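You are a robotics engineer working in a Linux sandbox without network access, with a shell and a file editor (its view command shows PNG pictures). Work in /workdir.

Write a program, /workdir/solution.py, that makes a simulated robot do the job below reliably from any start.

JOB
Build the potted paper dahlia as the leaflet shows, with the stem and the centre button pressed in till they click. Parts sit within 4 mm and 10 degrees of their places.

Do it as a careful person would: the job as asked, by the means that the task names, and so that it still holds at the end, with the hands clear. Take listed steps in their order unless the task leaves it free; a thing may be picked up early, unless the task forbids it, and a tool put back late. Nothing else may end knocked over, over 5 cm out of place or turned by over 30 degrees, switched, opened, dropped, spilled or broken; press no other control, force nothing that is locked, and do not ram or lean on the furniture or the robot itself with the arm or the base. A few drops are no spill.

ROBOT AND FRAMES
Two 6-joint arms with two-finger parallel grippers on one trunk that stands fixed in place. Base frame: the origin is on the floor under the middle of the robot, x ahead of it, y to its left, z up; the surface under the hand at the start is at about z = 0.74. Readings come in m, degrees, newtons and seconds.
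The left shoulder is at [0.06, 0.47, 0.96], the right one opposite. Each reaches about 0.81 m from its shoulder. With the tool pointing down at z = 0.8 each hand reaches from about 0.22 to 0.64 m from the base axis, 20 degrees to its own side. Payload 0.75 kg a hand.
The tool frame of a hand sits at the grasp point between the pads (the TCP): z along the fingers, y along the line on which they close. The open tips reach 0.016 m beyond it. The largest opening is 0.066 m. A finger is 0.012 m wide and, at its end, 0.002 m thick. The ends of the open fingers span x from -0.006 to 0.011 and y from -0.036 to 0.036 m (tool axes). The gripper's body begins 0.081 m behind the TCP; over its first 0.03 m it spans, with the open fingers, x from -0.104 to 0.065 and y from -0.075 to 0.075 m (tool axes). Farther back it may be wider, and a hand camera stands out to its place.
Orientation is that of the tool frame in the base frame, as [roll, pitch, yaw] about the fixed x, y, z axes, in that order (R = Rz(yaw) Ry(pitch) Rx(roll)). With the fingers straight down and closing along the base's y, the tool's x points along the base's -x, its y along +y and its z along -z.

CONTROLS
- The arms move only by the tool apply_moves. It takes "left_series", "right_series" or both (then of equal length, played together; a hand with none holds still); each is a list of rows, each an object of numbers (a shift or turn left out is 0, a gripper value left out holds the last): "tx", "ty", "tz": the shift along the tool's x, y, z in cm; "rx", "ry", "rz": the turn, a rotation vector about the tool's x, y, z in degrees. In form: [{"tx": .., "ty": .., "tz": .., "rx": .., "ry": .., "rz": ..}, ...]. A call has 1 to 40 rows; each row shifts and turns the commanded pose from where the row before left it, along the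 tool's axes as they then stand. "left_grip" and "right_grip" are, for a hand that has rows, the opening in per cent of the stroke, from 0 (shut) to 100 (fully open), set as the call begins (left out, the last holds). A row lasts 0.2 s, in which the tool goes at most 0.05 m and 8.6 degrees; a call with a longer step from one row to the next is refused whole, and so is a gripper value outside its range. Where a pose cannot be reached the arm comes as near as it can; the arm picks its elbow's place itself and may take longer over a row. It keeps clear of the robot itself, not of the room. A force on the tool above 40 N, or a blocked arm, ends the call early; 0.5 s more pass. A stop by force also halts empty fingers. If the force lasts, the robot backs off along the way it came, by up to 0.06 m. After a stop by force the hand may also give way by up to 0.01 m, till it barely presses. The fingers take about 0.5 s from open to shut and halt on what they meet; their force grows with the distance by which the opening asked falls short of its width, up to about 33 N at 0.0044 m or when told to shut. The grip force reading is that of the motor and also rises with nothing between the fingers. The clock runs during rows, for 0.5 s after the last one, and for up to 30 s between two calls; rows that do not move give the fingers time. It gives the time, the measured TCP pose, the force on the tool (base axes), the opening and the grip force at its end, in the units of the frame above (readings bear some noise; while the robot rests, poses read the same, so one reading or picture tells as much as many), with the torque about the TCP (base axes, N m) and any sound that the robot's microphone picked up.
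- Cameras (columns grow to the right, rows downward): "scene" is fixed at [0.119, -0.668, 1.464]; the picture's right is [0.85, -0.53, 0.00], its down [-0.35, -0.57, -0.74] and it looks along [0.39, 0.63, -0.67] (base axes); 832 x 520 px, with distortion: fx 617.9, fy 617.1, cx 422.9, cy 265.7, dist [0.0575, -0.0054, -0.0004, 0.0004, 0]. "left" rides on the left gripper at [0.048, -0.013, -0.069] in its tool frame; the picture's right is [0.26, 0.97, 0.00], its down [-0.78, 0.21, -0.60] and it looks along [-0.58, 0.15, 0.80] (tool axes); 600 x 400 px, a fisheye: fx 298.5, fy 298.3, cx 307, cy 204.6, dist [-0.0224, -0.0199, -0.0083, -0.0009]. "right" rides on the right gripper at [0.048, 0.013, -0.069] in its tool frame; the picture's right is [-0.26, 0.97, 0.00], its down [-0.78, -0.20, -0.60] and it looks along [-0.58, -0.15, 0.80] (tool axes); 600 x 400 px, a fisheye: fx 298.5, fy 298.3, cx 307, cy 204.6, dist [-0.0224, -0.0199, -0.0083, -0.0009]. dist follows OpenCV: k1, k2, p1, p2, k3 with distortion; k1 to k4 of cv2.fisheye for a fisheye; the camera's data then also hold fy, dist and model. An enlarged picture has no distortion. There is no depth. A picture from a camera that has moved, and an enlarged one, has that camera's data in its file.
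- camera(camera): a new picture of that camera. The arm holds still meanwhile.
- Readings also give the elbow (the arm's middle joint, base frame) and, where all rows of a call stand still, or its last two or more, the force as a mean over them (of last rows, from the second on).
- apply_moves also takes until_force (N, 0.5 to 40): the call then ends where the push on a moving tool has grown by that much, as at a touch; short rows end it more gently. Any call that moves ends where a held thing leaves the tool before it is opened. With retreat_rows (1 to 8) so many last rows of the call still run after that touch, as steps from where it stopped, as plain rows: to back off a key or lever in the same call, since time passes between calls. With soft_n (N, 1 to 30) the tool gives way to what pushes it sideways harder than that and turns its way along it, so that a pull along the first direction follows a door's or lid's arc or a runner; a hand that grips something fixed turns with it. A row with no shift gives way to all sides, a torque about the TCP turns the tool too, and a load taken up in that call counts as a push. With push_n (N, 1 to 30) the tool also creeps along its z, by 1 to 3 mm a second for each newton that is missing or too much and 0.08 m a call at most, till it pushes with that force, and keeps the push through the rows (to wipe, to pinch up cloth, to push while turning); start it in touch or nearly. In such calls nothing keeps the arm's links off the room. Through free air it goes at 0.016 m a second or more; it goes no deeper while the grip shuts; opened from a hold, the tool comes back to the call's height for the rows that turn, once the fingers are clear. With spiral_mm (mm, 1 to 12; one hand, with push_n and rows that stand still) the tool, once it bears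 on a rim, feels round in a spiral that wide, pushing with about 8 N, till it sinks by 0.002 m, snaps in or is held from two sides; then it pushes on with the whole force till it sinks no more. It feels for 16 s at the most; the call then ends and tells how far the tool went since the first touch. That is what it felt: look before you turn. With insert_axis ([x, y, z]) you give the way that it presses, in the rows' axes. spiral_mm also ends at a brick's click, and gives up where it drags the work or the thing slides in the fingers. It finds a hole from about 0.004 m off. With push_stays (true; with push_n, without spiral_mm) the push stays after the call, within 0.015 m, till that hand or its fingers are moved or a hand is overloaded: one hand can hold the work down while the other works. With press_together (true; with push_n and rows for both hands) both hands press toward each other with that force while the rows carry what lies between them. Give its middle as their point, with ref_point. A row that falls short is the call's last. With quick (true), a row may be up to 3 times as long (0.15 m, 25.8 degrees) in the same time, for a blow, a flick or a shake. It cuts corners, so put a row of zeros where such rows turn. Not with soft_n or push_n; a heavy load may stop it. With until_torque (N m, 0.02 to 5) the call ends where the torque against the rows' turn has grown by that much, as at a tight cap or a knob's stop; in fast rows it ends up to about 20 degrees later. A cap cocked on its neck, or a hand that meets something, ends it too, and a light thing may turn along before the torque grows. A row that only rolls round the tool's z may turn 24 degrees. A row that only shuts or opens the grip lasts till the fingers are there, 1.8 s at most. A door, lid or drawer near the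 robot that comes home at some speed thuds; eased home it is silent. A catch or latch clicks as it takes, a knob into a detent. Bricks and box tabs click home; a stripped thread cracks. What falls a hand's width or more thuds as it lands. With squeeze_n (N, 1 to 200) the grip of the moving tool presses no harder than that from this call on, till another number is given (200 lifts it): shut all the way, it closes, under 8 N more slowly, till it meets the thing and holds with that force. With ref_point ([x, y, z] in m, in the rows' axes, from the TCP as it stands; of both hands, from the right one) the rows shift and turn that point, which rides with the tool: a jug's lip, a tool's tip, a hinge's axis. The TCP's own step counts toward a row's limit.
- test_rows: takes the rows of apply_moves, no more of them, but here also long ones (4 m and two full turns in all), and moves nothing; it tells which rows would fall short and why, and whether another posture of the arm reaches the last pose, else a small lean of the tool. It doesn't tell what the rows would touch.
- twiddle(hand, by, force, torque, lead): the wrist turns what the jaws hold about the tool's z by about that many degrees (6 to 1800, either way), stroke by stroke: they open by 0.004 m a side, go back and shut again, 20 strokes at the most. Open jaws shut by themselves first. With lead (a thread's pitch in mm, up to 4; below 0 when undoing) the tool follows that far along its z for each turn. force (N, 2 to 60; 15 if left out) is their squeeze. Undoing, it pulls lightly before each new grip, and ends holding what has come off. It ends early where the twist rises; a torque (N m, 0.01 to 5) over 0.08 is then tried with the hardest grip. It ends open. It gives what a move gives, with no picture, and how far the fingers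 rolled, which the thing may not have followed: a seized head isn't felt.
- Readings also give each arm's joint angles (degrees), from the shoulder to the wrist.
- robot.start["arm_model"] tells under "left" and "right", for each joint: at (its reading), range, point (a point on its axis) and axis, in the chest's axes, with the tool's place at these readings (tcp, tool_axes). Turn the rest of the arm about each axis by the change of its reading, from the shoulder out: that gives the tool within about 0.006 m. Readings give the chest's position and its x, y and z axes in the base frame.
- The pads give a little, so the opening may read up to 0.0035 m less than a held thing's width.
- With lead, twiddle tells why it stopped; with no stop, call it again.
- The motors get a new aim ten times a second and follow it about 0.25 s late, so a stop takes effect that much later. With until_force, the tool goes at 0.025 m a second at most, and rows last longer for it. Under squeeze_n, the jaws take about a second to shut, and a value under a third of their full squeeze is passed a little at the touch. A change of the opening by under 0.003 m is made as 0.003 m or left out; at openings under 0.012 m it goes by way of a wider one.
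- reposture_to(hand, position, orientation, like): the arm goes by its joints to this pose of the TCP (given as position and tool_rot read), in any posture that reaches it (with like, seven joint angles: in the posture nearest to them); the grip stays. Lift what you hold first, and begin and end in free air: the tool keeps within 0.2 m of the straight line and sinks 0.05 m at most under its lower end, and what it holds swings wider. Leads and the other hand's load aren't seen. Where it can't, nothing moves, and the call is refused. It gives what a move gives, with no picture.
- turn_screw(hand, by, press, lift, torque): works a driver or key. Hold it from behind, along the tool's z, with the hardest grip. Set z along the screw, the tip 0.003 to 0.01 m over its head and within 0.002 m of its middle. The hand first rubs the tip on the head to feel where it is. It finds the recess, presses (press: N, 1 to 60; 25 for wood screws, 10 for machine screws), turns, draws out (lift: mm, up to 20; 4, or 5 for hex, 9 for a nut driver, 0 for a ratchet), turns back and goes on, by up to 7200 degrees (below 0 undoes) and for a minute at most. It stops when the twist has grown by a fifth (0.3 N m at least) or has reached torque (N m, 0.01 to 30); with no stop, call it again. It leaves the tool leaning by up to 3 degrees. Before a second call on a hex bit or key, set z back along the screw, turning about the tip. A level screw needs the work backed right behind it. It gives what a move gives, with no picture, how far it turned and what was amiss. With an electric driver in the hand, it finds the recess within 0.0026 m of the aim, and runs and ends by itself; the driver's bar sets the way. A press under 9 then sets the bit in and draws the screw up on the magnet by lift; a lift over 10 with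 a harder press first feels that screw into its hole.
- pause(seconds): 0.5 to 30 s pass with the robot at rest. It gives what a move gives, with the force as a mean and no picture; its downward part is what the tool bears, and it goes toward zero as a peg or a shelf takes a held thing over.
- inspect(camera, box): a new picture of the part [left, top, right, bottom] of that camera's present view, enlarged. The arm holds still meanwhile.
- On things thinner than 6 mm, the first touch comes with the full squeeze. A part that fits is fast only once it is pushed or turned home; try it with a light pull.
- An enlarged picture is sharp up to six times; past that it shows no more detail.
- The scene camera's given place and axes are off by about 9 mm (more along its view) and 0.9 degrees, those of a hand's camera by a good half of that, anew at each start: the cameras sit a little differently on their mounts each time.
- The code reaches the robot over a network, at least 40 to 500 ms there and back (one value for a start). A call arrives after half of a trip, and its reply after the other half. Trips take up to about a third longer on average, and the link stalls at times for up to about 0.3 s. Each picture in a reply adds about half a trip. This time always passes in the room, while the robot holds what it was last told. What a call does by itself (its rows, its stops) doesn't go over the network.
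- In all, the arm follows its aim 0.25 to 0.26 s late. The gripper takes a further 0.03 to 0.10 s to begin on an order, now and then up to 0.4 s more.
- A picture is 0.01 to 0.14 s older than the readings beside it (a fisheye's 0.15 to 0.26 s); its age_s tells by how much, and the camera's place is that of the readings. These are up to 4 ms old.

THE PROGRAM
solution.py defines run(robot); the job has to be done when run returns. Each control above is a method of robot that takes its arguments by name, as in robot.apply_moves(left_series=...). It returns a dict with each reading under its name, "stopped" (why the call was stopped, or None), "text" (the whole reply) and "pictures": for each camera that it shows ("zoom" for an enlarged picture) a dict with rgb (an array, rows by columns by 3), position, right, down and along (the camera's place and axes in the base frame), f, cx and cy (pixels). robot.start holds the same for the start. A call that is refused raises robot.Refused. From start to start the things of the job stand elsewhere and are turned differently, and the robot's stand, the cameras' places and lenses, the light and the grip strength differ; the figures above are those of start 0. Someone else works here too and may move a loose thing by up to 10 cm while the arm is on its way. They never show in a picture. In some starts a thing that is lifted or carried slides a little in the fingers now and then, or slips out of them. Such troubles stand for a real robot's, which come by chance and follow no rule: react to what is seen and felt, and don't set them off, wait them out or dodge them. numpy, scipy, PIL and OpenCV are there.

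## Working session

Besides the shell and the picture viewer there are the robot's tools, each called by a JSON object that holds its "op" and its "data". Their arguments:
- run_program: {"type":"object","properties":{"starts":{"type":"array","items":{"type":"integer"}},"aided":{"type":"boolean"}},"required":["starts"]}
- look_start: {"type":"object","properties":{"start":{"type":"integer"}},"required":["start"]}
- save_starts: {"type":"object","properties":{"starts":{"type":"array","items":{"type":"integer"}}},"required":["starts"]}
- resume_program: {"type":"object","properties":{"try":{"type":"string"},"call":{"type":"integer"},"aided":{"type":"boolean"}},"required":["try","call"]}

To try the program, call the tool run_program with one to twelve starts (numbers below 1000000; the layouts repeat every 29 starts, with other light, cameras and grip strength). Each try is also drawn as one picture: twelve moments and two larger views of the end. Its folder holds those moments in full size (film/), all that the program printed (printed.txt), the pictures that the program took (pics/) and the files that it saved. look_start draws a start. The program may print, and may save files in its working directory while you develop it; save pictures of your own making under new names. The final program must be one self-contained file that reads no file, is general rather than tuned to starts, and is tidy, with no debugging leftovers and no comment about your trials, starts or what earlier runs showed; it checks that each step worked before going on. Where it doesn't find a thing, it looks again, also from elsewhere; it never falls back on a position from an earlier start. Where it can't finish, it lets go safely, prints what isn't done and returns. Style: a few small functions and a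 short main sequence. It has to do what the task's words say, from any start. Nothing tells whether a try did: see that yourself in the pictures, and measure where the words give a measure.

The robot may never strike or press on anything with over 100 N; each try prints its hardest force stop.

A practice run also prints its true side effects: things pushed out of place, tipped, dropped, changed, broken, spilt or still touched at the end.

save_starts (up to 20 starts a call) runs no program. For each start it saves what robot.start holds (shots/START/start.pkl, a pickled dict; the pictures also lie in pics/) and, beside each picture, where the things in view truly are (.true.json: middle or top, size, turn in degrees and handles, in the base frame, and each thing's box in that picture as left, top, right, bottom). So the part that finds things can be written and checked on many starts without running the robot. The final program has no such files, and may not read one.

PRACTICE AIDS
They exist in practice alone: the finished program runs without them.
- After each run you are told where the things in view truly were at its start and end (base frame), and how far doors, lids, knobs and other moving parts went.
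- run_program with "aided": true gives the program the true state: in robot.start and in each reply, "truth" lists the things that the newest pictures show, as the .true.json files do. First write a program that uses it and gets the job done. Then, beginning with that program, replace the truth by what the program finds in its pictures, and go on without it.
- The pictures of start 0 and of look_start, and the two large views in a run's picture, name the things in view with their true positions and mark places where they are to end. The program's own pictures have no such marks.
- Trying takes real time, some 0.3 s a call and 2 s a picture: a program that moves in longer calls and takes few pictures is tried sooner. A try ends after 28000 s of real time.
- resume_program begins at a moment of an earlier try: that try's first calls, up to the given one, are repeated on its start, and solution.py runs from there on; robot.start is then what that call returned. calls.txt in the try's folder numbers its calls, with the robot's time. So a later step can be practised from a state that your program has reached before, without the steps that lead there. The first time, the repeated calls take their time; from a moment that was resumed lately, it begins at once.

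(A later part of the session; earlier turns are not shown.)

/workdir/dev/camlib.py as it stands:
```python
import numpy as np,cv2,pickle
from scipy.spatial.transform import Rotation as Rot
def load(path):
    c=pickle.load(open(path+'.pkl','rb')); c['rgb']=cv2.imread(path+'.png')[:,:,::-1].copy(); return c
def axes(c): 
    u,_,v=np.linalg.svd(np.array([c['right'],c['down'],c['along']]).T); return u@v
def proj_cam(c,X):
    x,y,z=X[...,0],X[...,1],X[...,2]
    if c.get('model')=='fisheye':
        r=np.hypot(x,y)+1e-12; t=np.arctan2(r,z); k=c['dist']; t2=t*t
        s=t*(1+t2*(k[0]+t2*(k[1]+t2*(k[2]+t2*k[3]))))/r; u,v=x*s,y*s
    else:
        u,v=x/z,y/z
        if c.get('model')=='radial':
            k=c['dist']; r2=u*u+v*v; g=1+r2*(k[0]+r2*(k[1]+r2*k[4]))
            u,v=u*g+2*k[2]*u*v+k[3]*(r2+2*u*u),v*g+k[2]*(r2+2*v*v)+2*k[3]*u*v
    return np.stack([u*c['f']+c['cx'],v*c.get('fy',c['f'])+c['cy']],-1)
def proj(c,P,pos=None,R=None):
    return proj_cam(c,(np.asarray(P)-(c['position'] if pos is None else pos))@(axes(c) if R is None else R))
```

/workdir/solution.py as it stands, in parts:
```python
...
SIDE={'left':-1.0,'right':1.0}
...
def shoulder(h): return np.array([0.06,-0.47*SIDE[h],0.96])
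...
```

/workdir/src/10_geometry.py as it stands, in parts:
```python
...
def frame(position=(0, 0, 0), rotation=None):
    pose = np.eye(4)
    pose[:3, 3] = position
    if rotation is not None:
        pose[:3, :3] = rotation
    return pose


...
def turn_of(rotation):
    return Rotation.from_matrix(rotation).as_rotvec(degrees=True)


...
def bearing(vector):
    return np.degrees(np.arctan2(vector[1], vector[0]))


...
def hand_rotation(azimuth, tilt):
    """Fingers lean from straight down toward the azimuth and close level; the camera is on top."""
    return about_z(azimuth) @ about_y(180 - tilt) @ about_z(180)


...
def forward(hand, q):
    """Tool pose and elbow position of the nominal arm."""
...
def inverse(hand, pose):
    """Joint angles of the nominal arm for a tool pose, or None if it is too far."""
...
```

```bash
cd /workdir && cat dev/e3.py dev/pnp.py; ls runs/005_start0 runs/005_start0/pics | head -80; cat runs/009_start0/calls.txt | head; tail -30 runs/009_start0/printed.txt
```

```text
def segdist(a,b,p):
    t=np.clip((p-a)@(b-a)/((b-a)@(b-a)),0,1); return np.linalg.norm(a+t*(b-a)-p)
def run(robot):
    t=time.time()
    arms={h:Arm(robot,h) for h in SIDE}
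    park=[95,-20,105,0,95,0]
    for a in arms.values(): a.rep(park)
    r=robot.camera(camera='scene'); save('scene',r)
    truth=r['truth']; stem=np.array([t['centre'][:2] for t in truth if t['name']=='flower stem'][0])
    rng=np.random.default_rng(int(stem[0]*1000))
    for h,a in arms.items():
        n=0; sg=1
        p=np.array([0.3,-0.2*SIDE[h],1.04]); a.rep(ik(h,p,tool(azim(h,p)+15,30)))
        while n<18:
            sg=1 if n<9 else -1
            p=np.array([rng.uniform(.25,.6),-SIDE[h]*rng.uniform(-.1,.35),rng.choice([0.87,1.02])])
            R=tool(azim(h,p)+sg*rng.uniform(10,40),rng.uniform(10,40))
            hi=p.copy(); hi[2]=1.04
            q,qh=ik(h,p,R),ik(h,hi,R)
            if q is None or qh is None or q[1]>66 or q[2]<25 or qh[2]<25: continue
            if p[2]<1 and (segdist(shoulder(h)[:2],p[:2],stem)<0.2 or (p[0]>0.52 and abs(p[1]-0.05)<0.3)): continue
            if n==9: 
                pp=np.array([0.3,-0.2*SIDE[h],1.06]); a.go(pp,tool(azim(h,pp)+15,10)); a.go(pp,tool(azim(h,pp)-15,10))
            a.goq(qh); a.goq(q)
            r=robot.camera(camera=h)
            save(f'{h}_{n:02d}',r,dict(pose=pose(a.r,h),q=a.qnow(),cmd=a.q,F=a.r[h+'_ft_force'],truth=truth))
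            a.goq(qh); n+=1
        a.rep(park)
    print(time.time()-t)
import sys; sys.path.insert(0,'dev')
from camlib import *
from kin import *
from scipy.optimize import least_squares
from scipy.spatial import ConvexHull
def feats(rgb):
    l=np.log(rgb.astype(np.float32)+4); return np.stack([l[...,0]-l[...,1],l[...,1]-l[...,2],l[...,1]],-1)
# name: mask rule, list of (radius,z) circles, area share
G=lambda f:(f[...,0]<-0.25)&(f[...,1]>0.15)
PK=lambda f:(f[...,1]<-0.22)&(f[...,0]>0.2)
M={'crimson':(PK,[(.056,.749)]),'dark pink':(PK,[(.049,.751)]),'rose':(PK,[(.042,.754)]),'coral':(lambda f:(f[...,0]>.17)&(f[...,1]<.08)&(f[...,1]>-.2),[(.0355,.755)]),
 'stem sleeve':(G,[(.007,.74),(.007,.76)]),'star':(G,[(.0195,.746)]),'stamen':(lambda f:f[...,1]>.55,[(.009,.74),(.0115,.755)]),
 'weighted':(lambda f:(f[...,1]<-.14)&(f[...,0]<-.05)&(f[...,2]>-.3),[(.040,.787)]),'felt':(lambda f:(f[...,2]<-.5)&(f[...,1]<.0)&(f[...,2]>-1.3),[(.027,.74),(.027,.751)])}
ang=np.linspace(0,2*np.pi,32,endpoint=False)
def outline(t,circ): return np.vstack([np.c_[t['centre'][0]+r*np.cos(ang),t['centre'][1]+r*np.sin(ang),np.full(32,z)] for r,z in circ])
def cen(u):
    h=cv2.convexHull(u.astype(np.float32)*16); m=cv2.moments(h); return np.array([m['m10'],m['m01']])/m['m00']/16,m['m00']/256
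def observe(c):
    F=feats(cv2.GaussianBlur(c['rgb'],(0,0),0.7)); f=F.reshape(-1,3); f=f[(f[:,2]>np.log(90))&(f[:,1]>0.2)&(f[:,1]<.55)]; F=F-np.median(f,0)
    obs=[]
    from scipy.ndimage import binary_fill_holes
    for t in c['extra']['truth']:
        k=[k for k in M if t['name'].startswith(k)]
        if not k: continue
        rule,circ=M[k[0]]; O=outline(t,circ)
        if ((O-c['position'])@c['along']/np.linalg.norm(O-c['position'],axis=1)).min()<0.5: continue
        u,a=cen(proj(c,O))
        m=binary_fill_holes(cv2.morphologyEx(rule(F).astype(np.uint8),cv2.MORPH_CLOSE,np.ones((2,2)) if 0 else np.ones((3,3)))).astype(np.uint8)
        n,lab,st,ce=cv2.connectedComponentsWithStats(m)
        cand=[(np.linalg.norm(ce[i]-u),i) for i in range(1,n) if 0.72<st[i,4]/a<1.35 and st[i,0]>0 and st[i,1]>0 and st[i,1]+st[i,3]<400]
        if cand and min(cand)[0]<35:
            i=min(cand)[1]; ring=cv2.dilate((lab==i).astype(np.uint8),np.ones((7,7)))>0
            if (F[ring&(lab!=i)][:,2]<-1.25).mean()<0.04: obs.append((k[0],O,ce[i]))
    return obs
def solve(c,obs):
    R0=axes(c)
    def res(x):
        R=Rot.from_rotvec(x[3:]).as_matrix()@R0
        return np.concatenate([cen(proj(c,O,c['position']+x[:3],R))[0]-u for _,O,u in obs]+[x[:3]/0.03])
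    s=least_squares(res,np.zeros(6),loss='soft_l1',diff_step=None,x_scale=.01,jac='3-point') if 0 else least_squares(lambda y:res((y-1)*0.1),np.ones(6),loss='soft_l1',diff_step=1e-3)
    return (s.x-1)*.1,np.sqrt(np.mean(s.fun**2))
if __name__=='__main__':
    np.set_printoptions(precision=1,suppress=True,linewidth=200)
    data={}
    for st in (0,2,7):
        for h in SIDE:
            for n in range(18):
                c=load(f'runs/005_start{st}/{h}_{n:02d}'); obs=observe(c); c.pop('rgb'); data.setdefault((st,h),[]).append((c,obs))
                if len(obs)<4 or st!=0: continue
                x,e=solve(c,obs); print(st,h,n,len(obs),'q',c['extra']['q'].round(),'dp',x[:3]*1000,'dr',np.degrees(x[3:]),'rms %.2f'%e)
    pickle.dump(data,open('dev/obs.pkl','wb'))
runs/005_start0:
calls.txt
film
film.png
left_00.pkl
left_00.png
left_01.pkl
left_01.png
left_02.pkl
left_02.png
left_03.pkl
left_03.png
left_04.pkl
left_04.png
left_05.pkl
left_05.png
left_06.pkl
left_06.png
left_07.pkl
left_07.png
left_08.pkl
left_08.png
left_09.pkl
left_09.png
left_10.pkl
left_10.png
left_11.pkl
left_11.png
left_12.pkl
left_12.png
left_13.pkl
left_13.png
left_14.pkl
left_14.png
left_15.pkl
left_15.png
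left_16.pkl
left_16.png
left_17.pkl
left_17.png
pics
printed.txt
right_00.pkl
right_00.png
right_01.pkl
right_01.png
right_02.pkl
right_02.png
right_03.pkl
right_03.png
right_04.pkl
right_04.png
right_05.pkl
right_05.png
right_06.pkl
right_06.png
right_07.pkl
right_07.png
right_08.pkl
right_08.png
right_09.pkl
right_09.png
right_10.pkl
right_10.png
right_11.pkl
right_11.png
right_12.pkl
right_12.png
right_13.pkl
right_13.png
right_14.pkl
right_14.png
right_15.pkl
right_15.png
right_16.pkl
right_16.png
right_17.pkl
right_17.png
scene.pkl
scene.png
1 1.7 s reposture_to
2 5.1 s reposture_to
3 7.2 s apply_moves
4 7.4 s camera
5 7.8 s inspect
6 8.3 s inspect
7 8.8 s inspect
8 9.3 s inspect
9 9.8 s inspect
10 10.3 s inspect
```

```bash
cd /workdir && python -c "
import cv2,numpy as np,glob
o=[]
for st,h in ((0,'left'),(2,'right')):
    ims=[cv2.imread(f) for f in sorted(glob.glob(f'runs/005_start{st}/{h}_0*.png'))]
    o.append(np.hstack([ims[1],np.max(ims,0)]))
cv2.imwrite('view/a.png',np.vstack(o))
"; ls runs/004_start0
```

```text
calls.txt
film
film.png
g_a.pkl
g_a.png
g_b.pkl
g_b.png
g_c.pkl
g_c.png
h_g0.pkl
h_g0.png
h_g0_z.pkl
h_g0_z.png
h_g28.pkl
h_g28.png
h_g28_z.pkl
h_g28_z.png
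h_g50.pkl
h_g50.png
h_g50_z.pkl
h_g50_z.png
h_open.pkl
h_open.png
h_open_z.pkl
h_open_z.png
pics
printed.txt
scene0.pkl
scene0.png
scene1.pkl
scene1.png
solution.py
```

View /workdir/view/a.png

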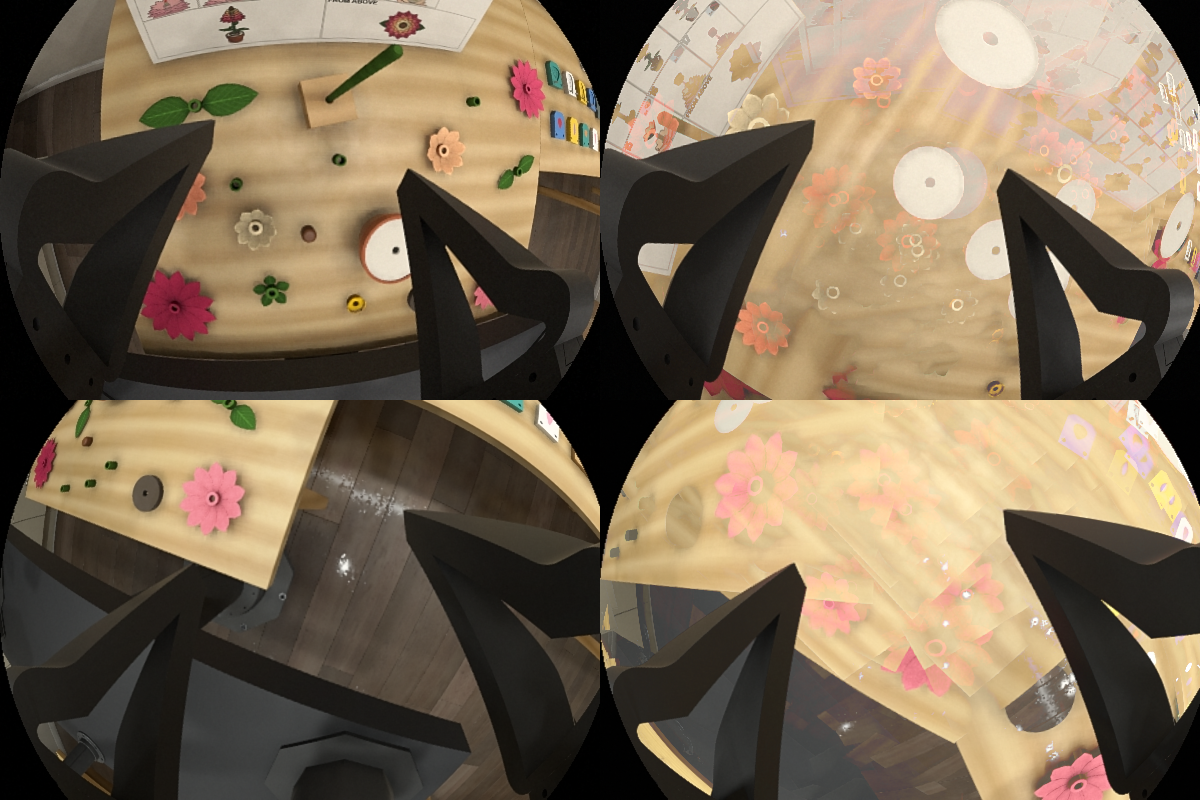

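```bash
cd /workdir && python - <<'E'
import pickle,json,glob
c=pickle.load(open('runs/005_start0/left_01.pkl','rb'))
print({k:v for k,v in c.items() if k not in('extra','truth')})
for s in range(20):
    t=json.load(open(f'shots/{s}/pics/000_scene.true.json'))['things']
    print(s,[(x['name'][:6],x['centre'][:2],x['yaw'],x['tilt']) for x in t if x['name'] in('weighted clay pot','flower stem')])
s=pickle.load(open('shots/0/start.pkl','rb')); print(s.keys()); print(s['left_position'],s['left_tool_rot'],type(s['left_position']))
E
```

```text
{'position': array([0.4908, 0.0956, 1.1   ]), 'right': array([-0.0099, -0.9951,  0.0985]), 'down': array([-0.9741,  0.0318,  0.2238]), 'along': array([-0.2259, -0.0937, -0.9696]), 'f': 298.5, 'cx': 307.0, 'cy': 204.6, 'fy': 298.3, 'dist': array([-0.0224, -0.0199, -0.0083, -0.0009]), 'model': 'fisheye', 'age_s': 0.175}
0 [('weight', [0.351, -0.052], -2.0, 0), ('flower', [0.529, 0.032], 12.0, 2)]
1 [('weight', [0.457, 0.021], -91.0, 0), ('flower', [0.567, 0.004], -11.0, 2)]
2 [('weight', [0.509, 0.08], 152.0, 0), ('flower', [0.633, 0.142], -22.0, 2)]
3 [('weight', [0.434, 0.071], 98.0, 0), ('flower', [0.54, 0.15], -15.0, 2)]
4 [('weight', [0.446, -0.053], 145.0, 0), ('flower', [0.581, 0.05], 3.0, 2)]
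5 [('weight', [0.341, 0.105], -173.0, 0), ('flower', [0.569, 0.046], 9.0, 2)]
6 [('weight', [0.445, -0.025], -90.0, 0), ('flower', [0.556, 0.0], -31.0, 2)]
7 [('weight', [0.393, 0.154], 0.0, 0), ('flower', [0.63, 0.22], -12.0, 2)]
8 [('weight', [0.38, 0.092], 6.0, 0), ('flower', [0.673, 0.145], -12.0, 2)]
9 [('weight', [0.445, -0.025], -90.0, 0), ('flower', [0.576, 0.065], -1.0, 2)]
10 [('weight', [0.494, 0.061], -91.0, 0), ('flower', [0.618, 0.13], -3.0, 2)]
11 [('weight', [0.454, 0.099], -14.0, 0), ('flower', [0.56, 0.11], 17.0, 2)]
12 [('weight', [0.422, -0.032], 71.0, 0), ('flower', [0.557, 0.035], 16.0, 2)]
13 [('weight', [0.477, 0.074], -104.0, 0), ('flower', [0.609, 0.127], 3.0, 2)]
14 [('weight', [0.46, -0.068], -85.0, 0), ('flower', [0.584, -0.008], 31.0, 2)]
15 [('weight', [0.492, 0.077], -95.0, 0), ('flower', [0.64, 0.064], 11.0, 2)]
16 [('weight', [0.445, 0.125], -90.0, 0), ('flower', [0.626, 0.183], 0.0, 2)]
17 [('weight', [0.467, -0.014], -108.0, 0), ('flower', [0.583, 0.091], 8.0, 2)]
18 [('weight', [0.461, 0.056], -80.0, 0), ('flower', [0.582, 0.078], -11.0, 2)]
19 [('weight', [0.365, 0.005], 94.0, 0), ('flower', [0.481, 0.099], 4.0, 2)]
dict_keys(['stopped', 'text', 'time', 'left_position', 'left_tool_rot', 'left_ft_force', 'left_moment', 'left_finger_gap', 'left_grasp_force', 'left_joint angles', 'left_elbow', 'right_position', 'right_tool_rot', 'right_ft_force', 'right_moment', 'right_finger_gap', 'right_grasp_force', 'right_joint angles', 'right_elbow', 'chest position', 'chest axes', 'pictures', 'arm_model'])
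[0.3317, 0.1219, 1.0494] [179.2, -0.6, 179.8] <class 'list'>
```

```bash
cd /workdir && cat > src/40_arm.py <<'E'


# ---------------------------------------------------------------- the arms

class Arm:
    """One arm with its calibration. Poses given to it and by it are true poses."""

    def __init__(self, robot, hand):
        self.robot, self.hand = robot, hand
        self.offsets, self.base, self.mount = np.zeros(6), np.eye(4), np.eye(4)
        self.reply = robot.start
        self.aim = self.joints

    def reading(self, name):
        return self.reply[f"{self.hand}_{name}"]

    @property
    def read_pose(self):
        return frame(self.reading("position"), Rotation.from_euler("xyz", self.reading("tool_rot"), degrees=True).as_matrix())

    @property
    def joints(self):
        return inverse(self.hand, self.read_pose)

    @property
    def pose(self):
        return self.pose_at(self.joints)

    def pose_at(self, joints):
        return self.base @ forward(self.hand, joints + self.offsets)[0]

    def solve(self, pose):
        """Joint readings for a pose, or None if it is out of reach."""
        joints = inverse(self.hand, np.linalg.inv(self.base) @ pose)
        if joints is None or np.any(joints - self.offsets < JOINT_LOW) or np.any(joints - self.offsets > JOINT_HIGH):
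            return None
        return joints - self.offsets

    def play(self, aims, **options):
        """Sends the arm through a list of joint aims, a row for each."""
        poses = [forward(self.hand, joints)[0] for joints in [self.aim, *aims]]
        steps = [np.linalg.inv(a) @ b for a, b in zip(poses, poses[1:])]
        rows = [dict(zip(("tx", "ty", "tz", "rx", "ry", "rz"), np.r_[100 * s[:3, 3], turn_of(s[:3, :3])].tolist())) for s in steps]
        self.aim = aims[-1]
        for first in range(0, len(rows), 40):
            self.reply = self.robot.apply_moves(**{f"{self.hand}_series": rows[first:first + 40]}, **options)
            if self.reply["stopped"]:
                return False
        return True

    def reset(self, joints):
        """Goes to a posture by the robot's own means, after which the commanded pose is known."""
        pose = forward(self.hand, joints)[0]
        angles = Rotation.from_matrix(pose[:3, :3]).as_euler("xyz", degrees=True)
        self.reply = self.robot.reposture_to(hand=self.hand, position=pose[:3, 3].tolist(), orientation=angles.tolist(),
                                             like=np.insert(joints, 2, 0.0).tolist())
        self.aim = joints

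    def swing(self, joints):
        """A quick move along a straight line in joint space."""
        for count in range(1, 200):
            aims = np.linspace(self.aim, joints, count + 1)
            poses = [forward(self.hand, q)[0] for q in aims]
            if all(np.linalg.norm((b - a)[:3, 3]) < 0.045 and np.trace(a[:3, :3].T @ b[:3, :3]) > 2.98 for a, b in zip(poses, poses[1:])):
                return self.play([*aims[1:], joints])
E
cat > dev/build.sh <<'E'
#!/bin/bash
# usage: dev/build.sh [extra files...]  -> solution.py
cd /workdir; cat src/*.py "$@" > solution.py; python -m py_compile solution.py
E
chmod +x dev/build.sh
cat > dev/save.py <<'E'


import pickle, time
from PIL import Image
np.set_printoptions(precision=2, suppress=True, linewidth=200)
def save(name, r, extra=None):
    for k, v in r['pictures'].items():
        Image.fromarray(v['rgb']).save(name + '.png')
        pickle.dump(dict({a: b for a, b in v.items() if a != 'rgb'}, extra=extra, truth=r.get('truth'), reply={a: b for a, b in r.items() if a not in ('pictures', 'truth')}), open(name + '.pkl', 'wb'))
E
cat > dev/e8.py <<'E'
SURVEY = [(0.28, 0.30, 1.04, 35, 25), (0.48, 0.30, 1.03, 20, 40), (0.53, 0.12, 1.04, 50, 30), (0.36, 0.02, 1.08, 25, 42), (0.30, 0.12, 1.03, 60, 18),
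          (0.30, 0.14, 1.03, -20, 20), (0.45, 0.10, 1.05, -45, 35), (0.55, 0.30, 1.03, -25, 30), (0.38, 0.32, 1.08, -55, 40)]
def posture(arm, x, y, z, skew, tilt):
    p = np.array([x, -SIDE[arm.hand] * y, z])
    return arm.solve(frame(p, hand_rotation(bearing(p - shoulder(arm.hand)) - SIDE[arm.hand] * skew, tilt)))
def run(robot):
    arms = [Arm(robot, h) for h in SIDE]
    for a in arms: a.reset(posture(a, 0.22, 0.36, 1.06, 25, 20))
    r = robot.camera(camera='scene'); save('scene', r)
    for a in arms:
        for n, s in enumerate(SURVEY):
            q = posture(a, *s); a.swing(q)
            a.reply = robot.camera(camera=a.hand); save(f'{a.hand}_{n}', a.reply, dict(aim=q))
        a.swing(posture(a, 0.22, 0.36, 1.06, -25, 20))
    print(a.reply['time'])
E
dev/build.sh dev/save.py dev/e8.py && python - <<'E'
import sys; sys.path.insert(0,'/workdir')
from solution import *
import pickle
class R: start=pickle.load(open('/workdir/shots/0/start.pkl','rb'))
for h in SIDE:
    a=Arm(R,h); print(a.joints)
    for s in SURVEY+[(0.22, 0.36, 1.06, 25, 20),(0.22, 0.36, 1.06, -25, 20)]: print(posture(a,*s))
E
```

```text
[52.04 17.23 68.89 -0.02 94.88 51.83]
[  50.74  -27.11  123.51  -19.88   67.56 -126.91]
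[  29.56   -2.57  107.94  -26.82   41.18 -137.41]
[  45.01   38.23   41.3   -25.33   84.22 -122.72]
[  63.97   12.62   79.52  -26.59   53.79 -138.05]
[  63.29    7.57   88.09  -17.01   77.86 -109.61]
[ 50.09  -2.21 100.74   8.91  63.34 153.38]
[ 33.43  21.14  69.74  30.01  70.06 119.32]
[ 13.5   14.34  81.95  17.38  58.49 143.56]
[  4.52 -11.1  107.42  39.93  75.93  97.03]
[  46.82  -43.47  127.98  -12.17   79.58 -142.16]
[ 22.2  -43.47 127.98  12.17  79.58 142.16]
[59.86  8.06 74.41  0.04 98.25 59.76]
[  50.74  -27.11  123.51  -19.88   67.56 -126.91]
[  29.56   -2.57  107.94  -26.82   41.18 -137.41]
[  45.01   38.23   41.3   -25.33   84.22 -122.72]
[  63.97   12.62   79.52  -26.59   53.79 -138.05]
[  63.29    7.57   88.09  -17.01   77.86 -109.61]
[ 50.09  -2.21 100.74   8.91  63.34 153.38]
[ 33.43  21.14  69.74  30.01  70.06 119.32]
[ 13.5   14.34  81.95  17.38  58.49 143.56]
[  4.52 -11.1  107.42  39.93  75.93  97.03]
[  46.82  -43.47  127.98  -12.17   79.58 -142.16]
[ 22.2  -43.47 127.98  12.17  79.58 142.16]
```

{"op": "run_program", "data": {"starts": [0,1,2,3,4,5,6,7,8,9]}}

```text
start 0: the program ran to its end; ended at 64 s after 41 calls; force stops 0; side effects: none; picture: runs/010_start0/film.png
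truly, at the start (base frame, m): weighted clay pot middle [0.351, -0.052, 0.765], turned -2.0 degrees; felt soil disc middle [0.247, -0.132, 0.745], turned 86.0 degrees; stem sleeve middle [0.457, 0.013, 0.75], turned -96.0 degrees; large leaf pair middle [0.528, 0.186, 0.746], turned 98.0 degrees; stem sleeve middle [0.548, -0.19, 0.75], turned 26.0 degrees; small leaf pair middle [0.447, -0.303, 0.746], turned -60.0 degrees; stem sleeve middle [0.431, 0.137, 0.75], turned 134.0 degrees; star calyx middle [0.284, 0.098, 0.746], turned -65.0 degrees; crimson petal ring middle [0.257, 0.244, 0.745], turned 74.0 degrees; dark pink petal ring middle [0.595, -0.333, 0.746], turned -95.0 degrees; rose pink petal ring middle [0.242, -0.28, 0.748], turned -51.0 degrees; coral petal ring middle [0.43, 0.212, 0.749], turned -1.0 degrees; peach petal ring middle [0.472, -0.137, 0.749], turned 12.0 degrees; cream petal ring middle [0.376, 0.116, 0.749], turned -10.0 degrees; stamen ring middle [0.255, -0.017, 0.745], turned -139.0 degrees; flower stem middle [0.529, 0.032, 0.858], turned 12.0 degrees
truly, at the end (base frame, m): weighted clay pot middle [0.351, -0.052, 0.765], turned -2.0 degrees; felt soil disc middle [0.247, -0.132, 0.745], turned 86.0 degrees; stem sleeve middle [0.457, 0.013, 0.75], turned -96.0 degrees; large leaf pair middle [0.528, 0.186, 0.746], turned 98.0 degrees; stem sleeve middle [0.548, -0.19, 0.75], turned 26.0 degrees; small leaf pair middle [0.447, -0.303, 0.746], turned -60.0 degrees; stem sleeve middle [0.431, 0.137, 0.75], turned 134.0 degrees; star calyx middle [0.284, 0.098, 0.746], turned -65.0 degrees; crimson petal ring middle [0.257, 0.244, 0.745], turned 74.0 degrees; dark pink petal ring middle [0.595, -0.333, 0.746], turned -95.0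 degrees; rose pink petal ring middle [0.242, -0.28, 0.748], turned -51.0 degrees; coral petal ring middle [0.43, 0.212, 0.749], turned -1.0 degrees; peach petal ring middle [0.472, -0.137, 0.749], turned 12.0 degrees; cream petal ring middle [0.376, 0.116, 0.749], turned -10.0 degrees; stamen ring middle [0.255, -0.017, 0.745], turned -139.0 degrees; flower stem middle [0.529, 0.032, 0.858], turned 12.0 degrees
64.4

start 1: the program ran to its end; ended at 60 s after 41 calls; force stops 0; side effects: none; picture: runs/010_start1/film.png
truly, at the start (base frame, m): weighted clay pot middle [0.457, 0.021, 0.765], turned -91.0 degrees; felt soil disc middle [0.342, 0.018, 0.745], turned 107.0 degrees; stem sleeve middle [0.339, -0.105, 0.75], turned -48.0 degrees; large leaf pair middle [0.582, 0.194, 0.746], turned 86.0 degrees; stem sleeve middle [0.497, 0.161, 0.75], turned -167.0 degrees; small leaf pair middle [0.466, -0.249, 0.746], turned -102.0 degrees; stem sleeve middle [0.267, -0.013, 0.75], turned -40.0 degrees; star calyx middle [0.258, 0.078, 0.746], turned 108.0 degrees; crimson petal ring middle [0.353, 0.26, 0.745], turned -83.0 degrees; dark pink petal ring middle [0.621, -0.246, 0.746], turned 10.0 degrees; rose pink petal ring middle [0.294, -0.222, 0.748], turned -95.0 degrees; coral petal ring middle [0.486, 0.266, 0.749], turned -2.0 degrees; peach petal ring middle [0.494, -0.127, 0.749], turned -163.0 degrees; cream petal ring middle [0.443, 0.144, 0.749], turned 81.0 degrees; stamen ring middle [0.269, -0.058, 0.745], turned -131.0 degrees; flower stem middle [0.567, 0.004, 0.858], turned -11.0 degrees
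truly, at the end (base frame, m): weighted clay pot middle [0.457, 0.021, 0.765], turned -91.0 degrees; felt soil disc middle [0.342, 0.018, 0.745], turned 107.0 degrees; stem sleeve middle [0.339, -0.105, 0.75], turned -48.0 degrees; large leaf pair middle [0.582, 0.194, 0.746], turned 86.0 degrees; stem sleeve middle [0.497, 0.161, 0.75], turned -167.0 degrees; small leaf pair middle [0.466, -0.249, 0.746], turned -102.0 degrees; stem sleeve middle [0.267, -0.013, 0.75], turned -40.0 degrees; star calyx middle [0.258, 0.078, 0.746], turned 108.0 degrees; crimson petal ring middle [0.353, 0.26, 0.745], turned -83.0 degrees; dark pink petal ring middle [0.621, -0.246, 0.746], turned 10.0 degrees; rose pink petal ring middle [0.294, -0.222, 0.748], turned -95.0 degrees; coral petal ring middle [0.486, 0.266, 0.749], turned -2.0 degrees; peach petal ring middle [0.494, -0.127, 0.749], turned -163.0 degrees; cream petal ring middle [0.443, 0.144, 0.749], turned 81.0 degrees; stamen ring middle [0.269, -0.058, 0.745], turned -131.0 degrees; flower stem middle [0.567, 0.004, 0.858], turned -11.0 degrees
60.3

start 2: the program ran to its end; ended at 69 s after 41 calls; force stops 0; side effects: none; picture: runs/010_start2/film.png
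truly, at the start (base frame, m): weighted clay pot middle [0.509, 0.08, 0.765], turned 152.0 degrees; felt soil disc middle [0.324, -0.068, 0.745], turned -105.0 degrees; stem sleeve middle [0.318, 0.073, 0.75], turned -15.0 degrees; large leaf pair middle [0.475, 0.186, 0.746], turned 5.0 degrees; stem sleeve middle [0.299, 0.162, 0.75], turned 168.0 degrees; small leaf pair middle [0.469, -0.155, 0.746], turned -122.0 degrees; stem sleeve middle [0.354, 0.026, 0.75], turned -41.0 degrees; star calyx middle [0.607, 0.278, 0.746], turned -97.0 degrees; crimson petal ring middle [0.344, 0.32, 0.745], turned -101.0 degrees; dark pink petal ring middle [0.61, -0.178, 0.746], turned 134.0 degrees; rose pink petal ring middle [0.341, -0.178, 0.748], turned -28.0 degrees; coral petal ring middle [0.498, 0.292, 0.749], turned 83.0 degrees; peach petal ring middle [0.581, -0.048, 0.749], turned 8.0 degrees; cream petal ring middle [0.617, 0.052, 0.749], turned -164.0 degrees; stamen ring middle [0.48, -0.058, 0.745], turned 177.0 degrees; flower stem middle [0.633, 0.142, 0.858], turned -22.0 degrees
truly, at the end (base frame, m): weighted clay pot middle [0.509, 0.08, 0.765], turned 152.0 degrees; felt soil disc middle [0.324, -0.068, 0.745], turned -105.0 degrees; stem sleeve middle [0.318, 0.073, 0.75], turned -15.0 degrees; large leaf pair middle [0.475, 0.186, 0.746], turned 5.0 degrees; stem sleeve middle [0.299, 0.162, 0.75], turned 168.0 degrees; small leaf pair middle [0.469, -0.155, 0.746], turned -122.0 degrees; stem sleeve middle [0.354, 0.026, 0.75], turned -41.0 degrees; star calyx middle [0.607, 0.278, 0.746], turned -97.0 degrees; crimson petal ring middle [0.344, 0.32, 0.745], turned -101.0 degrees; dark pink petal ring middle [0.61, -0.178, 0.746], turned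 134.0 degrees; rose pink petal ring middle [0.341, -0.178, 0.748], turned -28.0 degrees; coral petal ring middle [0.498, 0.292, 0.749], turned 83.0 degrees; peach petal ring middle [0.581, -0.048, 0.749], turned 8.0 degrees; cream petal ring middle [0.617, 0.052, 0.749], turned -164.0 degrees; stamen ring middle [0.48, -0.058, 0.745], turned 177.0 degrees; flower stem middle [0.633, 0.142, 0.858], turned -22.0 degrees
69.3

start 3: the program ran to its end; ended at 65 s after 41 calls; force stops 0; side effects: none; picture: runs/010_start3/film.png
truly, at the start (base frame, m): weighted clay pot middle [0.434, 0.071, 0.765], turned 98.0 degrees; felt soil disc middle [0.223, 0.124, 0.745], turned 165.0 degrees; stem sleeve middle [0.297, -0.006, 0.75], turned -53.0 degrees; large leaf pair middle [0.538, 0.319, 0.746], turned -99.0 degrees; stem sleeve middle [0.339, 0.169, 0.75], turned -58.0 degrees; small leaf pair middle [0.371, -0.138, 0.746], turned -109.0 degrees; stem sleeve middle [0.427, 0.297, 0.75], turned -26.0 degrees; star calyx middle [0.236, 0.228, 0.746], turned 165.0 degrees; crimson petal ring middle [0.262, 0.389, 0.745], turned -90.0 degrees; dark pink petal ring middle [0.495, -0.117, 0.746], turned -71.0 degrees; rose pink petal ring middle [0.239, -0.088, 0.748], turned -75.0 degrees; coral petal ring middle [0.421, 0.391, 0.749], turned 41.0 degrees; peach petal ring middle [0.422, 0.175, 0.749], turned -93.0 degrees; cream petal ring middle [0.307, 0.1, 0.749], turned -174.0 degrees; stamen ring middle [0.532, 0.048, 0.745], turned 73.0 degrees; flower stem middle [0.54, 0.15, 0.858], turned -15.0 degrees
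truly, at the end (base frame, m): weighted clay pot middle [0.434, 0.071, 0.765], turned 98.0 degrees; felt soil disc middle [0.223, 0.124, 0.745], turned 165.0 degrees; stem sleeve middle [0.297, -0.006, 0.75], turned -53.0 degrees; large leaf pair middle [0.538, 0.319, 0.746], turned -99.0 degrees; stem sleeve middle [0.339, 0.169, 0.75], turned -58.0 degrees; small leaf pair middle [0.371, -0.138, 0.746], turned -109.0 degrees; stem sleeve middle [0.427, 0.297, 0.75], turned -26.0 degrees; star calyx middle [0.236, 0.228, 0.746], turned 165.0 degrees; crimson petal ring middle [0.262, 0.389, 0.745], turned -90.0 degrees; dark pink petal ring middle [0.495, -0.117, 0.746], turned -71.0 degrees; rose pink petal ring middle [0.239, -0.088, 0.748], turned -75.0 degrees; coral petal ring middle [0.421, 0.391, 0.749], turned 41.0 degrees; peach petal ring middle [0.422, 0.175, 0.749], turned -93.0 degrees; cream petal ring middle [0.307, 0.1, 0.749], turned -174.0 degrees; stamen ring middle [0.532, 0.048, 0.745], turned 73.0 degrees; flower stem middle [0.54, 0.15, 0.858], turned -15.0 degrees
65.2

start 4: the program ran to its end; ended at 81 s after 41 calls; force stops 0; side effects: none; picture: runs/010_start4/film.png
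truly, at the start (base frame, m): weighted clay pot middle [0.446, -0.053, 0.765], turned 145.0 degrees; felt soil disc middle [0.271, -0.159, 0.745], turned -90.0 degrees; stem sleeve middle [0.328, -0.109, 0.75], turned -50.0 degrees; large leaf pair middle [0.572, 0.188, 0.746], turned -88.0 degrees; stem sleeve middle [0.415, 0.121, 0.75], turned 163.0 degrees; small leaf pair middle [0.394, -0.231, 0.746], turned -88.0 degrees; stem sleeve middle [0.292, 0.011, 0.75], turned 58.0 degrees; star calyx middle [0.292, 0.081, 0.746], turned -65.0 degrees; crimson petal ring middle [0.289, 0.195, 0.745], turned -89.0 degrees; dark pink petal ring middle [0.523, -0.282, 0.746], turned -160.0 degrees; rose pink petal ring middle [0.303, -0.315, 0.748], turned -9.0 degrees; coral petal ring middle [0.472, 0.239, 0.749], turned 24.0 degrees; peach petal ring middle [0.565, -0.124, 0.749], turned -96.0 degrees; cream petal ring middle [0.474, 0.11, 0.749], turned -89.0 degrees; stamen ring middle [0.598, -0.026, 0.745], turned 154.0 degrees; flower stem middle [0.581, 0.05, 0.858], turned 3.0 degrees
truly, at the end (base frame, m): weighted clay pot middle [0.446, -0.053, 0.765], turned 145.0 degrees; felt soil disc middle [0.271, -0.159, 0.745], turned -90.0 degrees; stem sleeve middle [0.328, -0.109, 0.75], turned -50.0 degrees; large leaf pair middle [0.572, 0.188, 0.746], turned -88.0 degrees; stem sleeve middle [0.415, 0.121, 0.75], turned 163.0 degrees; small leaf pair middle [0.394, -0.231, 0.746], turned -88.0 degrees; stem sleeve middle [0.292, 0.011, 0.75], turned 58.0 degrees; star calyx middle [0.292, 0.081, 0.746], turned -65.0 degrees; crimson petal ring middle [0.289, 0.195, 0.745], turned -89.0 degrees; dark pink petal ring middle [0.523, -0.282, 0.746],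 turned -160.0 degrees; rose pink petal ring middle [0.303, -0.315, 0.748], turned -9.0 degrees; coral petal ring middle [0.472, 0.239, 0.749], turned 24.0 degrees; peach petal ring middle [0.565, -0.124, 0.749], turned -96.0 degrees; cream petal ring middle [0.474, 0.11, 0.749], turned -89.0 degrees; stamen ring middle [0.598, -0.026, 0.745], turned 154.0 degrees; flower stem middle [0.581, 0.05, 0.858], turned 3.0 degrees
81.1

start 5: the program ran to its end; ended at 68 s after 41 calls; force stops 0; side effects: none; picture: runs/010_start5/film.png
truly, at the start (base frame, m): weighted clay pot middle [0.341, 0.105, 0.765], turned -173.0 degrees; felt soil disc middle [0.323, -0.006, 0.745], turned -92.0 degrees; stem sleeve middle [0.469, -0.093, 0.75], turned 84.0 degrees; large leaf pair middle [0.584, 0.219, 0.746], turned -101.0 degrees; stem sleeve middle [0.437, 0.134, 0.75], turned 104.0 degrees; small leaf pair middle [0.419, -0.222, 0.746], turned -91.0 degrees; stem sleeve middle [0.456, -0.056, 0.75], turned -106.0 degrees; star calyx middle [0.251, 0.149, 0.746], turned -178.0 degrees; crimson petal ring middle [0.319, 0.284, 0.745], turned -8.0 degrees; dark pink petal ring middle [0.551, -0.22, 0.746], turned -44.0 degrees; rose pink petal ring middle [0.29, -0.117, 0.748], turned -59.0 degrees; coral petal ring middle [0.488, 0.288, 0.749], turned -179.0 degrees; peach petal ring middle [0.585, -0.055, 0.749], turned 100.0 degrees; cream petal ring middle [0.485, 0.003, 0.749], turned -1.0 degrees; stamen ring middle [0.426, 0.09, 0.745], turned -169.0 degrees; flower stem middle [0.569, 0.046, 0.858], turned 9.0 degrees
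truly, at the end (base frame, m): weighted clay pot middle [0.341, 0.105, 0.765], turned -173.0 degrees; felt soil disc middle [0.323, -0.006, 0.745], turned -92.0 degrees; stem sleeve middle [0.469, -0.093, 0.75], turned 84.0 degrees; large leaf pair middle [0.584, 0.219, 0.746], turned -101.0 degrees; stem sleeve middle [0.437, 0.134, 0.75], turned 104.0 degrees; small leaf pair middle [0.419, -0.222, 0.746], turned -91.0 degrees; stem sleeve middle [0.456, -0.056, 0.75], turned -106.0 degrees; star calyx middle [0.251, 0.149, 0.746], turned -178.0 degrees; crimson petal ring middle [0.319, 0.284, 0.745], turned -8.0 degrees; dark pink petal ring middle [0.551, -0.22, 0.746], turned -44.0 degrees; rose pink petal ring middle [0.29, -0.117, 0.748], turned -59.0 degrees; coral petal ring middle [0.488, 0.288, 0.749], turned -179.0 degrees; peach petal ring middle [0.585, -0.055, 0.749], turned 100.0 degrees; cream petal ring middle [0.485, 0.003, 0.749], turned -1.0 degrees; stamen ring middle [0.426, 0.09, 0.745], turned -169.0 degrees; flower stem middle [0.569, 0.046, 0.858], turned 9.0 degrees
67.8

start 6: the program ran to its end; ended at 61 s after 41 calls; force stops 0; side effects: none; picture: runs/010_start6/film.png
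truly, at the start (base frame, m): weighted clay pot middle [0.445, -0.025, 0.765], turned -90.0 degrees; felt soil disc middle [0.271, 0.013, 0.745], turned -118.0 degrees; stem sleeve middle [0.363, -0.083, 0.75], turned 3.0 degrees; large leaf pair middle [0.595, 0.241, 0.746], turned 82.0 degrees; stem sleeve middle [0.481, 0.064, 0.75], turned 131.0 degrees; small leaf pair middle [0.416, -0.275, 0.746], turned -90.0 degrees; stem sleeve middle [0.55, -0.091, 0.75], turned 114.0 degrees; star calyx middle [0.327, 0.1, 0.746], turned -94.0 degrees; crimson petal ring middle [0.322, 0.208, 0.745], turned -86.0 degrees; dark pink petal ring middle [0.531, -0.266, 0.746], turned 17.0 degrees; rose pink petal ring middle [0.3, -0.26, 0.748], turned -158.0 degrees; coral petal ring middle [0.465, 0.134, 0.749], turned 1.0 degrees; peach petal ring middle [0.454, -0.135, 0.749], turned -123.0 degrees; cream petal ring middle [0.289, -0.098, 0.749], turned 142.0 degrees; stamen ring middle [0.354, 0.026, 0.745], turned -39.0 degrees; flower stem middle [0.556, 0.0, 0.858], turned -31.0 degrees
truly, at the end (base frame, m): weighted clay pot middle [0.445, -0.025, 0.765], turned -90.0 degrees; felt soil disc middle [0.271, 0.013, 0.745], turned -118.0 degrees; stem sleeve middle [0.363, -0.083, 0.75], turned 3.0 degrees; large leaf pair middle [0.595, 0.241, 0.746], turned 82.0 degrees; stem sleeve middle [0.481, 0.064, 0.75], turned 131.0 degrees; small leaf pair middle [0.416, -0.275, 0.746], turned -90.0 degrees; stem sleeve middle [0.55, -0.091, 0.75], turned 114.0 degrees; star calyx middle [0.327, 0.1, 0.746], turned -94.0 degrees; crimson petal ring middle [0.322, 0.208, 0.745], turned -86.0 degrees; dark pink petal ring middle [0.531, -0.266, 0.746], turned 17.0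 degrees; rose pink petal ring middle [0.3, -0.26, 0.748], turned -158.0 degrees; coral petal ring middle [0.465, 0.134, 0.749], turned 1.0 degrees; peach petal ring middle [0.454, -0.135, 0.749], turned -123.0 degrees; cream petal ring middle [0.289, -0.098, 0.749], turned 142.0 degrees; stamen ring middle [0.354, 0.026, 0.745], turned -39.0 degrees; flower stem middle [0.556, 0.0, 0.858], turned -31.0 degrees
60.7

start 7: the program ran to its end; ended at 80 s after 41 calls; force stops 0; side effects: none; picture: runs/010_start7/film.png
truly, at the start (base frame, m): weighted clay pot middle [0.393, 0.154, 0.765], turned 0.0 degrees; felt soil disc middle [0.372, 0.054, 0.745], turned 22.0 degrees; stem sleeve middle [0.322, 0.123, 0.75], turned -172.0 degrees; large leaf pair middle [0.627, 0.358, 0.746], turned 97.0 degrees; stem sleeve middle [0.506, 0.246, 0.75], turned 100.0 degrees; small leaf pair middle [0.463, -0.04, 0.746], turned -89.0 degrees; stem sleeve middle [0.287, -0.146, 0.75], turned 12.0 degrees; star calyx middle [0.321, 0.31, 0.746], turned -112.0 degrees; crimson petal ring middle [0.344, 0.443, 0.745], turned -88.0 degrees; dark pink petal ring middle [0.578, -0.101, 0.746], turned 36.0 degrees; rose pink petal ring middle [0.366, -0.049, 0.748], turned -95.0 degrees; coral petal ring middle [0.476, 0.41, 0.749], turned -21.0 degrees; peach petal ring middle [0.63, 0.119, 0.749], turned 175.0 degrees; cream petal ring middle [0.409, 0.267, 0.749], turned -162.0 degrees; stamen ring middle [0.473, 0.191, 0.745], turned 135.0 degrees; flower stem middle [0.63, 0.22, 0.858], turned -12.0 degrees
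truly, at the end (base frame, m): weighted clay pot middle [0.393, 0.154, 0.765], turned 0.0 degrees; felt soil disc middle [0.372, 0.054, 0.745], turned 22.0 degrees; stem sleeve middle [0.322, 0.123, 0.75], turned -172.0 degrees; large leaf pair middle [0.627, 0.358, 0.746], turned 97.0 degrees; stem sleeve middle [0.506, 0.246, 0.75], turned 100.0 degrees; small leaf pair middle [0.463, -0.04, 0.746], turned -89.0 degrees; stem sleeve middle [0.287, -0.146, 0.75], turned 12.0 degrees; star calyx middle [0.321, 0.31, 0.746], turned -112.0 degrees; crimson petal ring middle [0.344, 0.443, 0.745], turned -88.0 degrees; dark pink petal ring middle [0.578, -0.101, 0.746], turned 36.0 degrees; rose pink petal ring middle [0.366, -0.049, 0.748], turned -95.0 degrees; coral petal ring middle [0.476, 0.41, 0.749], turned -21.0 degrees; peach petal ring middle [0.63, 0.119, 0.749], turned 175.0 degrees; cream petal ring middle [0.409, 0.267, 0.749], turned -162.0 degrees; stamen ring middle [0.473, 0.191, 0.745], turned 135.0 degrees; flower stem middle [0.63, 0.22, 0.858], turned -12.0 degrees
79.9

start 8: the program ran to its end; ended at 71 s after 41 calls; force stops 0; side effects: none; picture: runs/010_start8/film.png
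truly, at the start (base frame, m): weighted clay pot middle [0.38, 0.092, 0.765], turned 6.0 degrees; felt soil disc middle [0.371, -0.028, 0.745], turned -114.0 degrees; stem sleeve middle [0.473, 0.078, 0.75], turned -79.0 degrees; large leaf pair middle [0.622, 0.278, 0.746], turned -102.0 degrees; stem sleeve middle [0.302, 0.038, 0.75], turned 82.0 degrees; small leaf pair middle [0.5, -0.161, 0.746], turned -97.0 degrees; stem sleeve middle [0.298, -0.027, 0.75], turned -159.0 degrees; star calyx middle [0.523, 0.272, 0.746], turned 102.0 degrees; crimson petal ring middle [0.362, 0.319, 0.745], turned -103.0 degrees; dark pink petal ring middle [0.61, -0.141, 0.746], turned 10.0 degrees; rose pink petal ring middle [0.346, -0.16, 0.748], turned -47.0 degrees; coral petal ring middle [0.502, 0.379, 0.749], turned -177.0 degrees; peach petal ring middle [0.487, -0.006, 0.749], turned -87.0 degrees; cream petal ring middle [0.501, 0.139, 0.749], turned -156.0 degrees; stamen ring middle [0.568, 0.039, 0.745], turned 165.0 degrees; flower stem middle [0.673, 0.145, 0.858], turned -12.0 degrees
truly, at the end (base frame, m): weighted clay pot middle [0.38, 0.092, 0.765], turned 6.0 degrees; felt soil disc middle [0.371, -0.028, 0.745], turned -114.0 degrees; stem sleeve middle [0.473, 0.078, 0.75], turned -79.0 degrees; large leaf pair middle [0.622, 0.278, 0.746], turned -102.0 degrees; stem sleeve middle [0.302, 0.038, 0.75], turned 82.0 degrees; small leaf pair middle [0.5, -0.161, 0.746], turned -97.0 degrees; stem sleeve middle [0.298, -0.027, 0.75], turned -159.0 degrees; star calyx middle [0.523, 0.272, 0.746], turned 102.0 degrees; crimson petal ring middle [0.362, 0.319, 0.745], turned -103.0 degrees; dark pink petal ring middle [0.61, -0.141, 0.746], turned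 10.0 degrees; rose pink petal ring middle [0.346, -0.16, 0.748], turned -47.0 degrees; coral petal ring middle [0.502, 0.379, 0.749], turned -177.0 degrees; peach petal ring middle [0.487, -0.006, 0.749], turned -87.0 degrees; cream petal ring middle [0.501, 0.139, 0.749], turned -156.0 degrees; stamen ring middle [0.568, 0.039, 0.745], turned 165.0 degrees; flower stem middle [0.673, 0.145, 0.858], turned -12.0 degrees
70.9

start 9: the program ran to its end; ended at 74 s after 41 calls; force stops 0; side effects: none; picture: runs/010_start9/film.png
truly, at the start (base frame, m): weighted clay pot middle [0.445, -0.025, 0.765], turned -90.0 degrees; felt soil disc middle [0.403, 0.094, 0.745], turned -108.0 degrees; stem sleeve middle [0.538, -0.048, 0.75], turned 10.0 degrees; large leaf pair middle [0.539, 0.172, 0.746], turned 0.0 degrees; stem sleeve middle [0.56, -0.013, 0.75], turned 124.0 degrees; small leaf pair middle [0.477, -0.346, 0.746], turned 71.0 degrees; stem sleeve middle [0.533, -0.09, 0.75], turned -81.0 degrees; star calyx middle [0.3, -0.014, 0.746], turned 104.0 degrees; crimson petal ring middle [0.352, 0.212, 0.745], turned -92.0 degrees; dark pink petal ring middle [0.631, -0.315, 0.746], turned -5.0 degrees; rose pink petal ring middle [0.284, -0.262, 0.748], turned 22.0 degrees; coral petal ring middle [0.5, 0.267, 0.749], turned -6.0 degrees; peach petal ring middle [0.507, -0.188, 0.749], turned -16.0 degrees; cream petal ring middle [0.492, 0.081, 0.749], turned -90.0 degrees; stamen ring middle [0.392, -0.264, 0.745], turned 164.0 degrees; flower stem middle [0.576, 0.065, 0.858], turned -1.0 degrees
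truly, at the end (base frame, m): weighted clay pot middle [0.445, -0.025, 0.765], turned -90.0 degrees; felt soil disc middle [0.403, 0.094, 0.745], turned -108.0 degrees; stem sleeve middle [0.538, -0.048, 0.75], turned 10.0 degrees; large leaf pair middle [0.539, 0.172, 0.746], turned 0.0 degrees; stem sleeve middle [0.56, -0.013, 0.75], turned 124.0 degrees; small leaf pair middle [0.477, -0.346, 0.746], turned 71.0 degrees; stem sleeve middle [0.533, -0.09, 0.75], turned -81.0 degrees; star calyx middle [0.3, -0.014, 0.746], turned 104.0 degrees; crimson petal ring middle [0.352, 0.212, 0.745], turned -92.0 degrees; dark pink petal ring middle [0.631, -0.315, 0.746], turned -5.0 degrees; rose pink petal ring middle [0.284, -0.262, 0.748], turned 22.0 degrees; coral petal ring middle [0.5, 0.267, 0.749], turned -6.0 degrees; peach petal ring middle [0.507, -0.188, 0.749], turned -16.0 degrees; cream petal ring middle [0.492, 0.081, 0.749], turned -90.0 degrees; stamen ring middle [0.392, -0.264, 0.745], turned 164.0 degrees; flower stem middle [0.576, 0.065, 0.858], turned -1.0 degrees
74.0
```

```bash
cd /workdir && python -c "
import cv2,numpy as np
ims=[cv2.imread(f'runs/010_start{s}/{h}_{n}.png') for s,h,n in [(0,'left',1),(1,'left',2),(2,'right',3),(3,'left',4),(4,'right',5),(5,'left',6),(6,'right',7),(7,'left',8),(8,'right',2),(9,'left',3),(9,'right',4),(8,'left',0)]]
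cv2.imwrite('view/a.png',np.vstack([np.hstack(ims[i:i+3]) for i in range(0,12,3)]))
"
```

```text
(no output)
```

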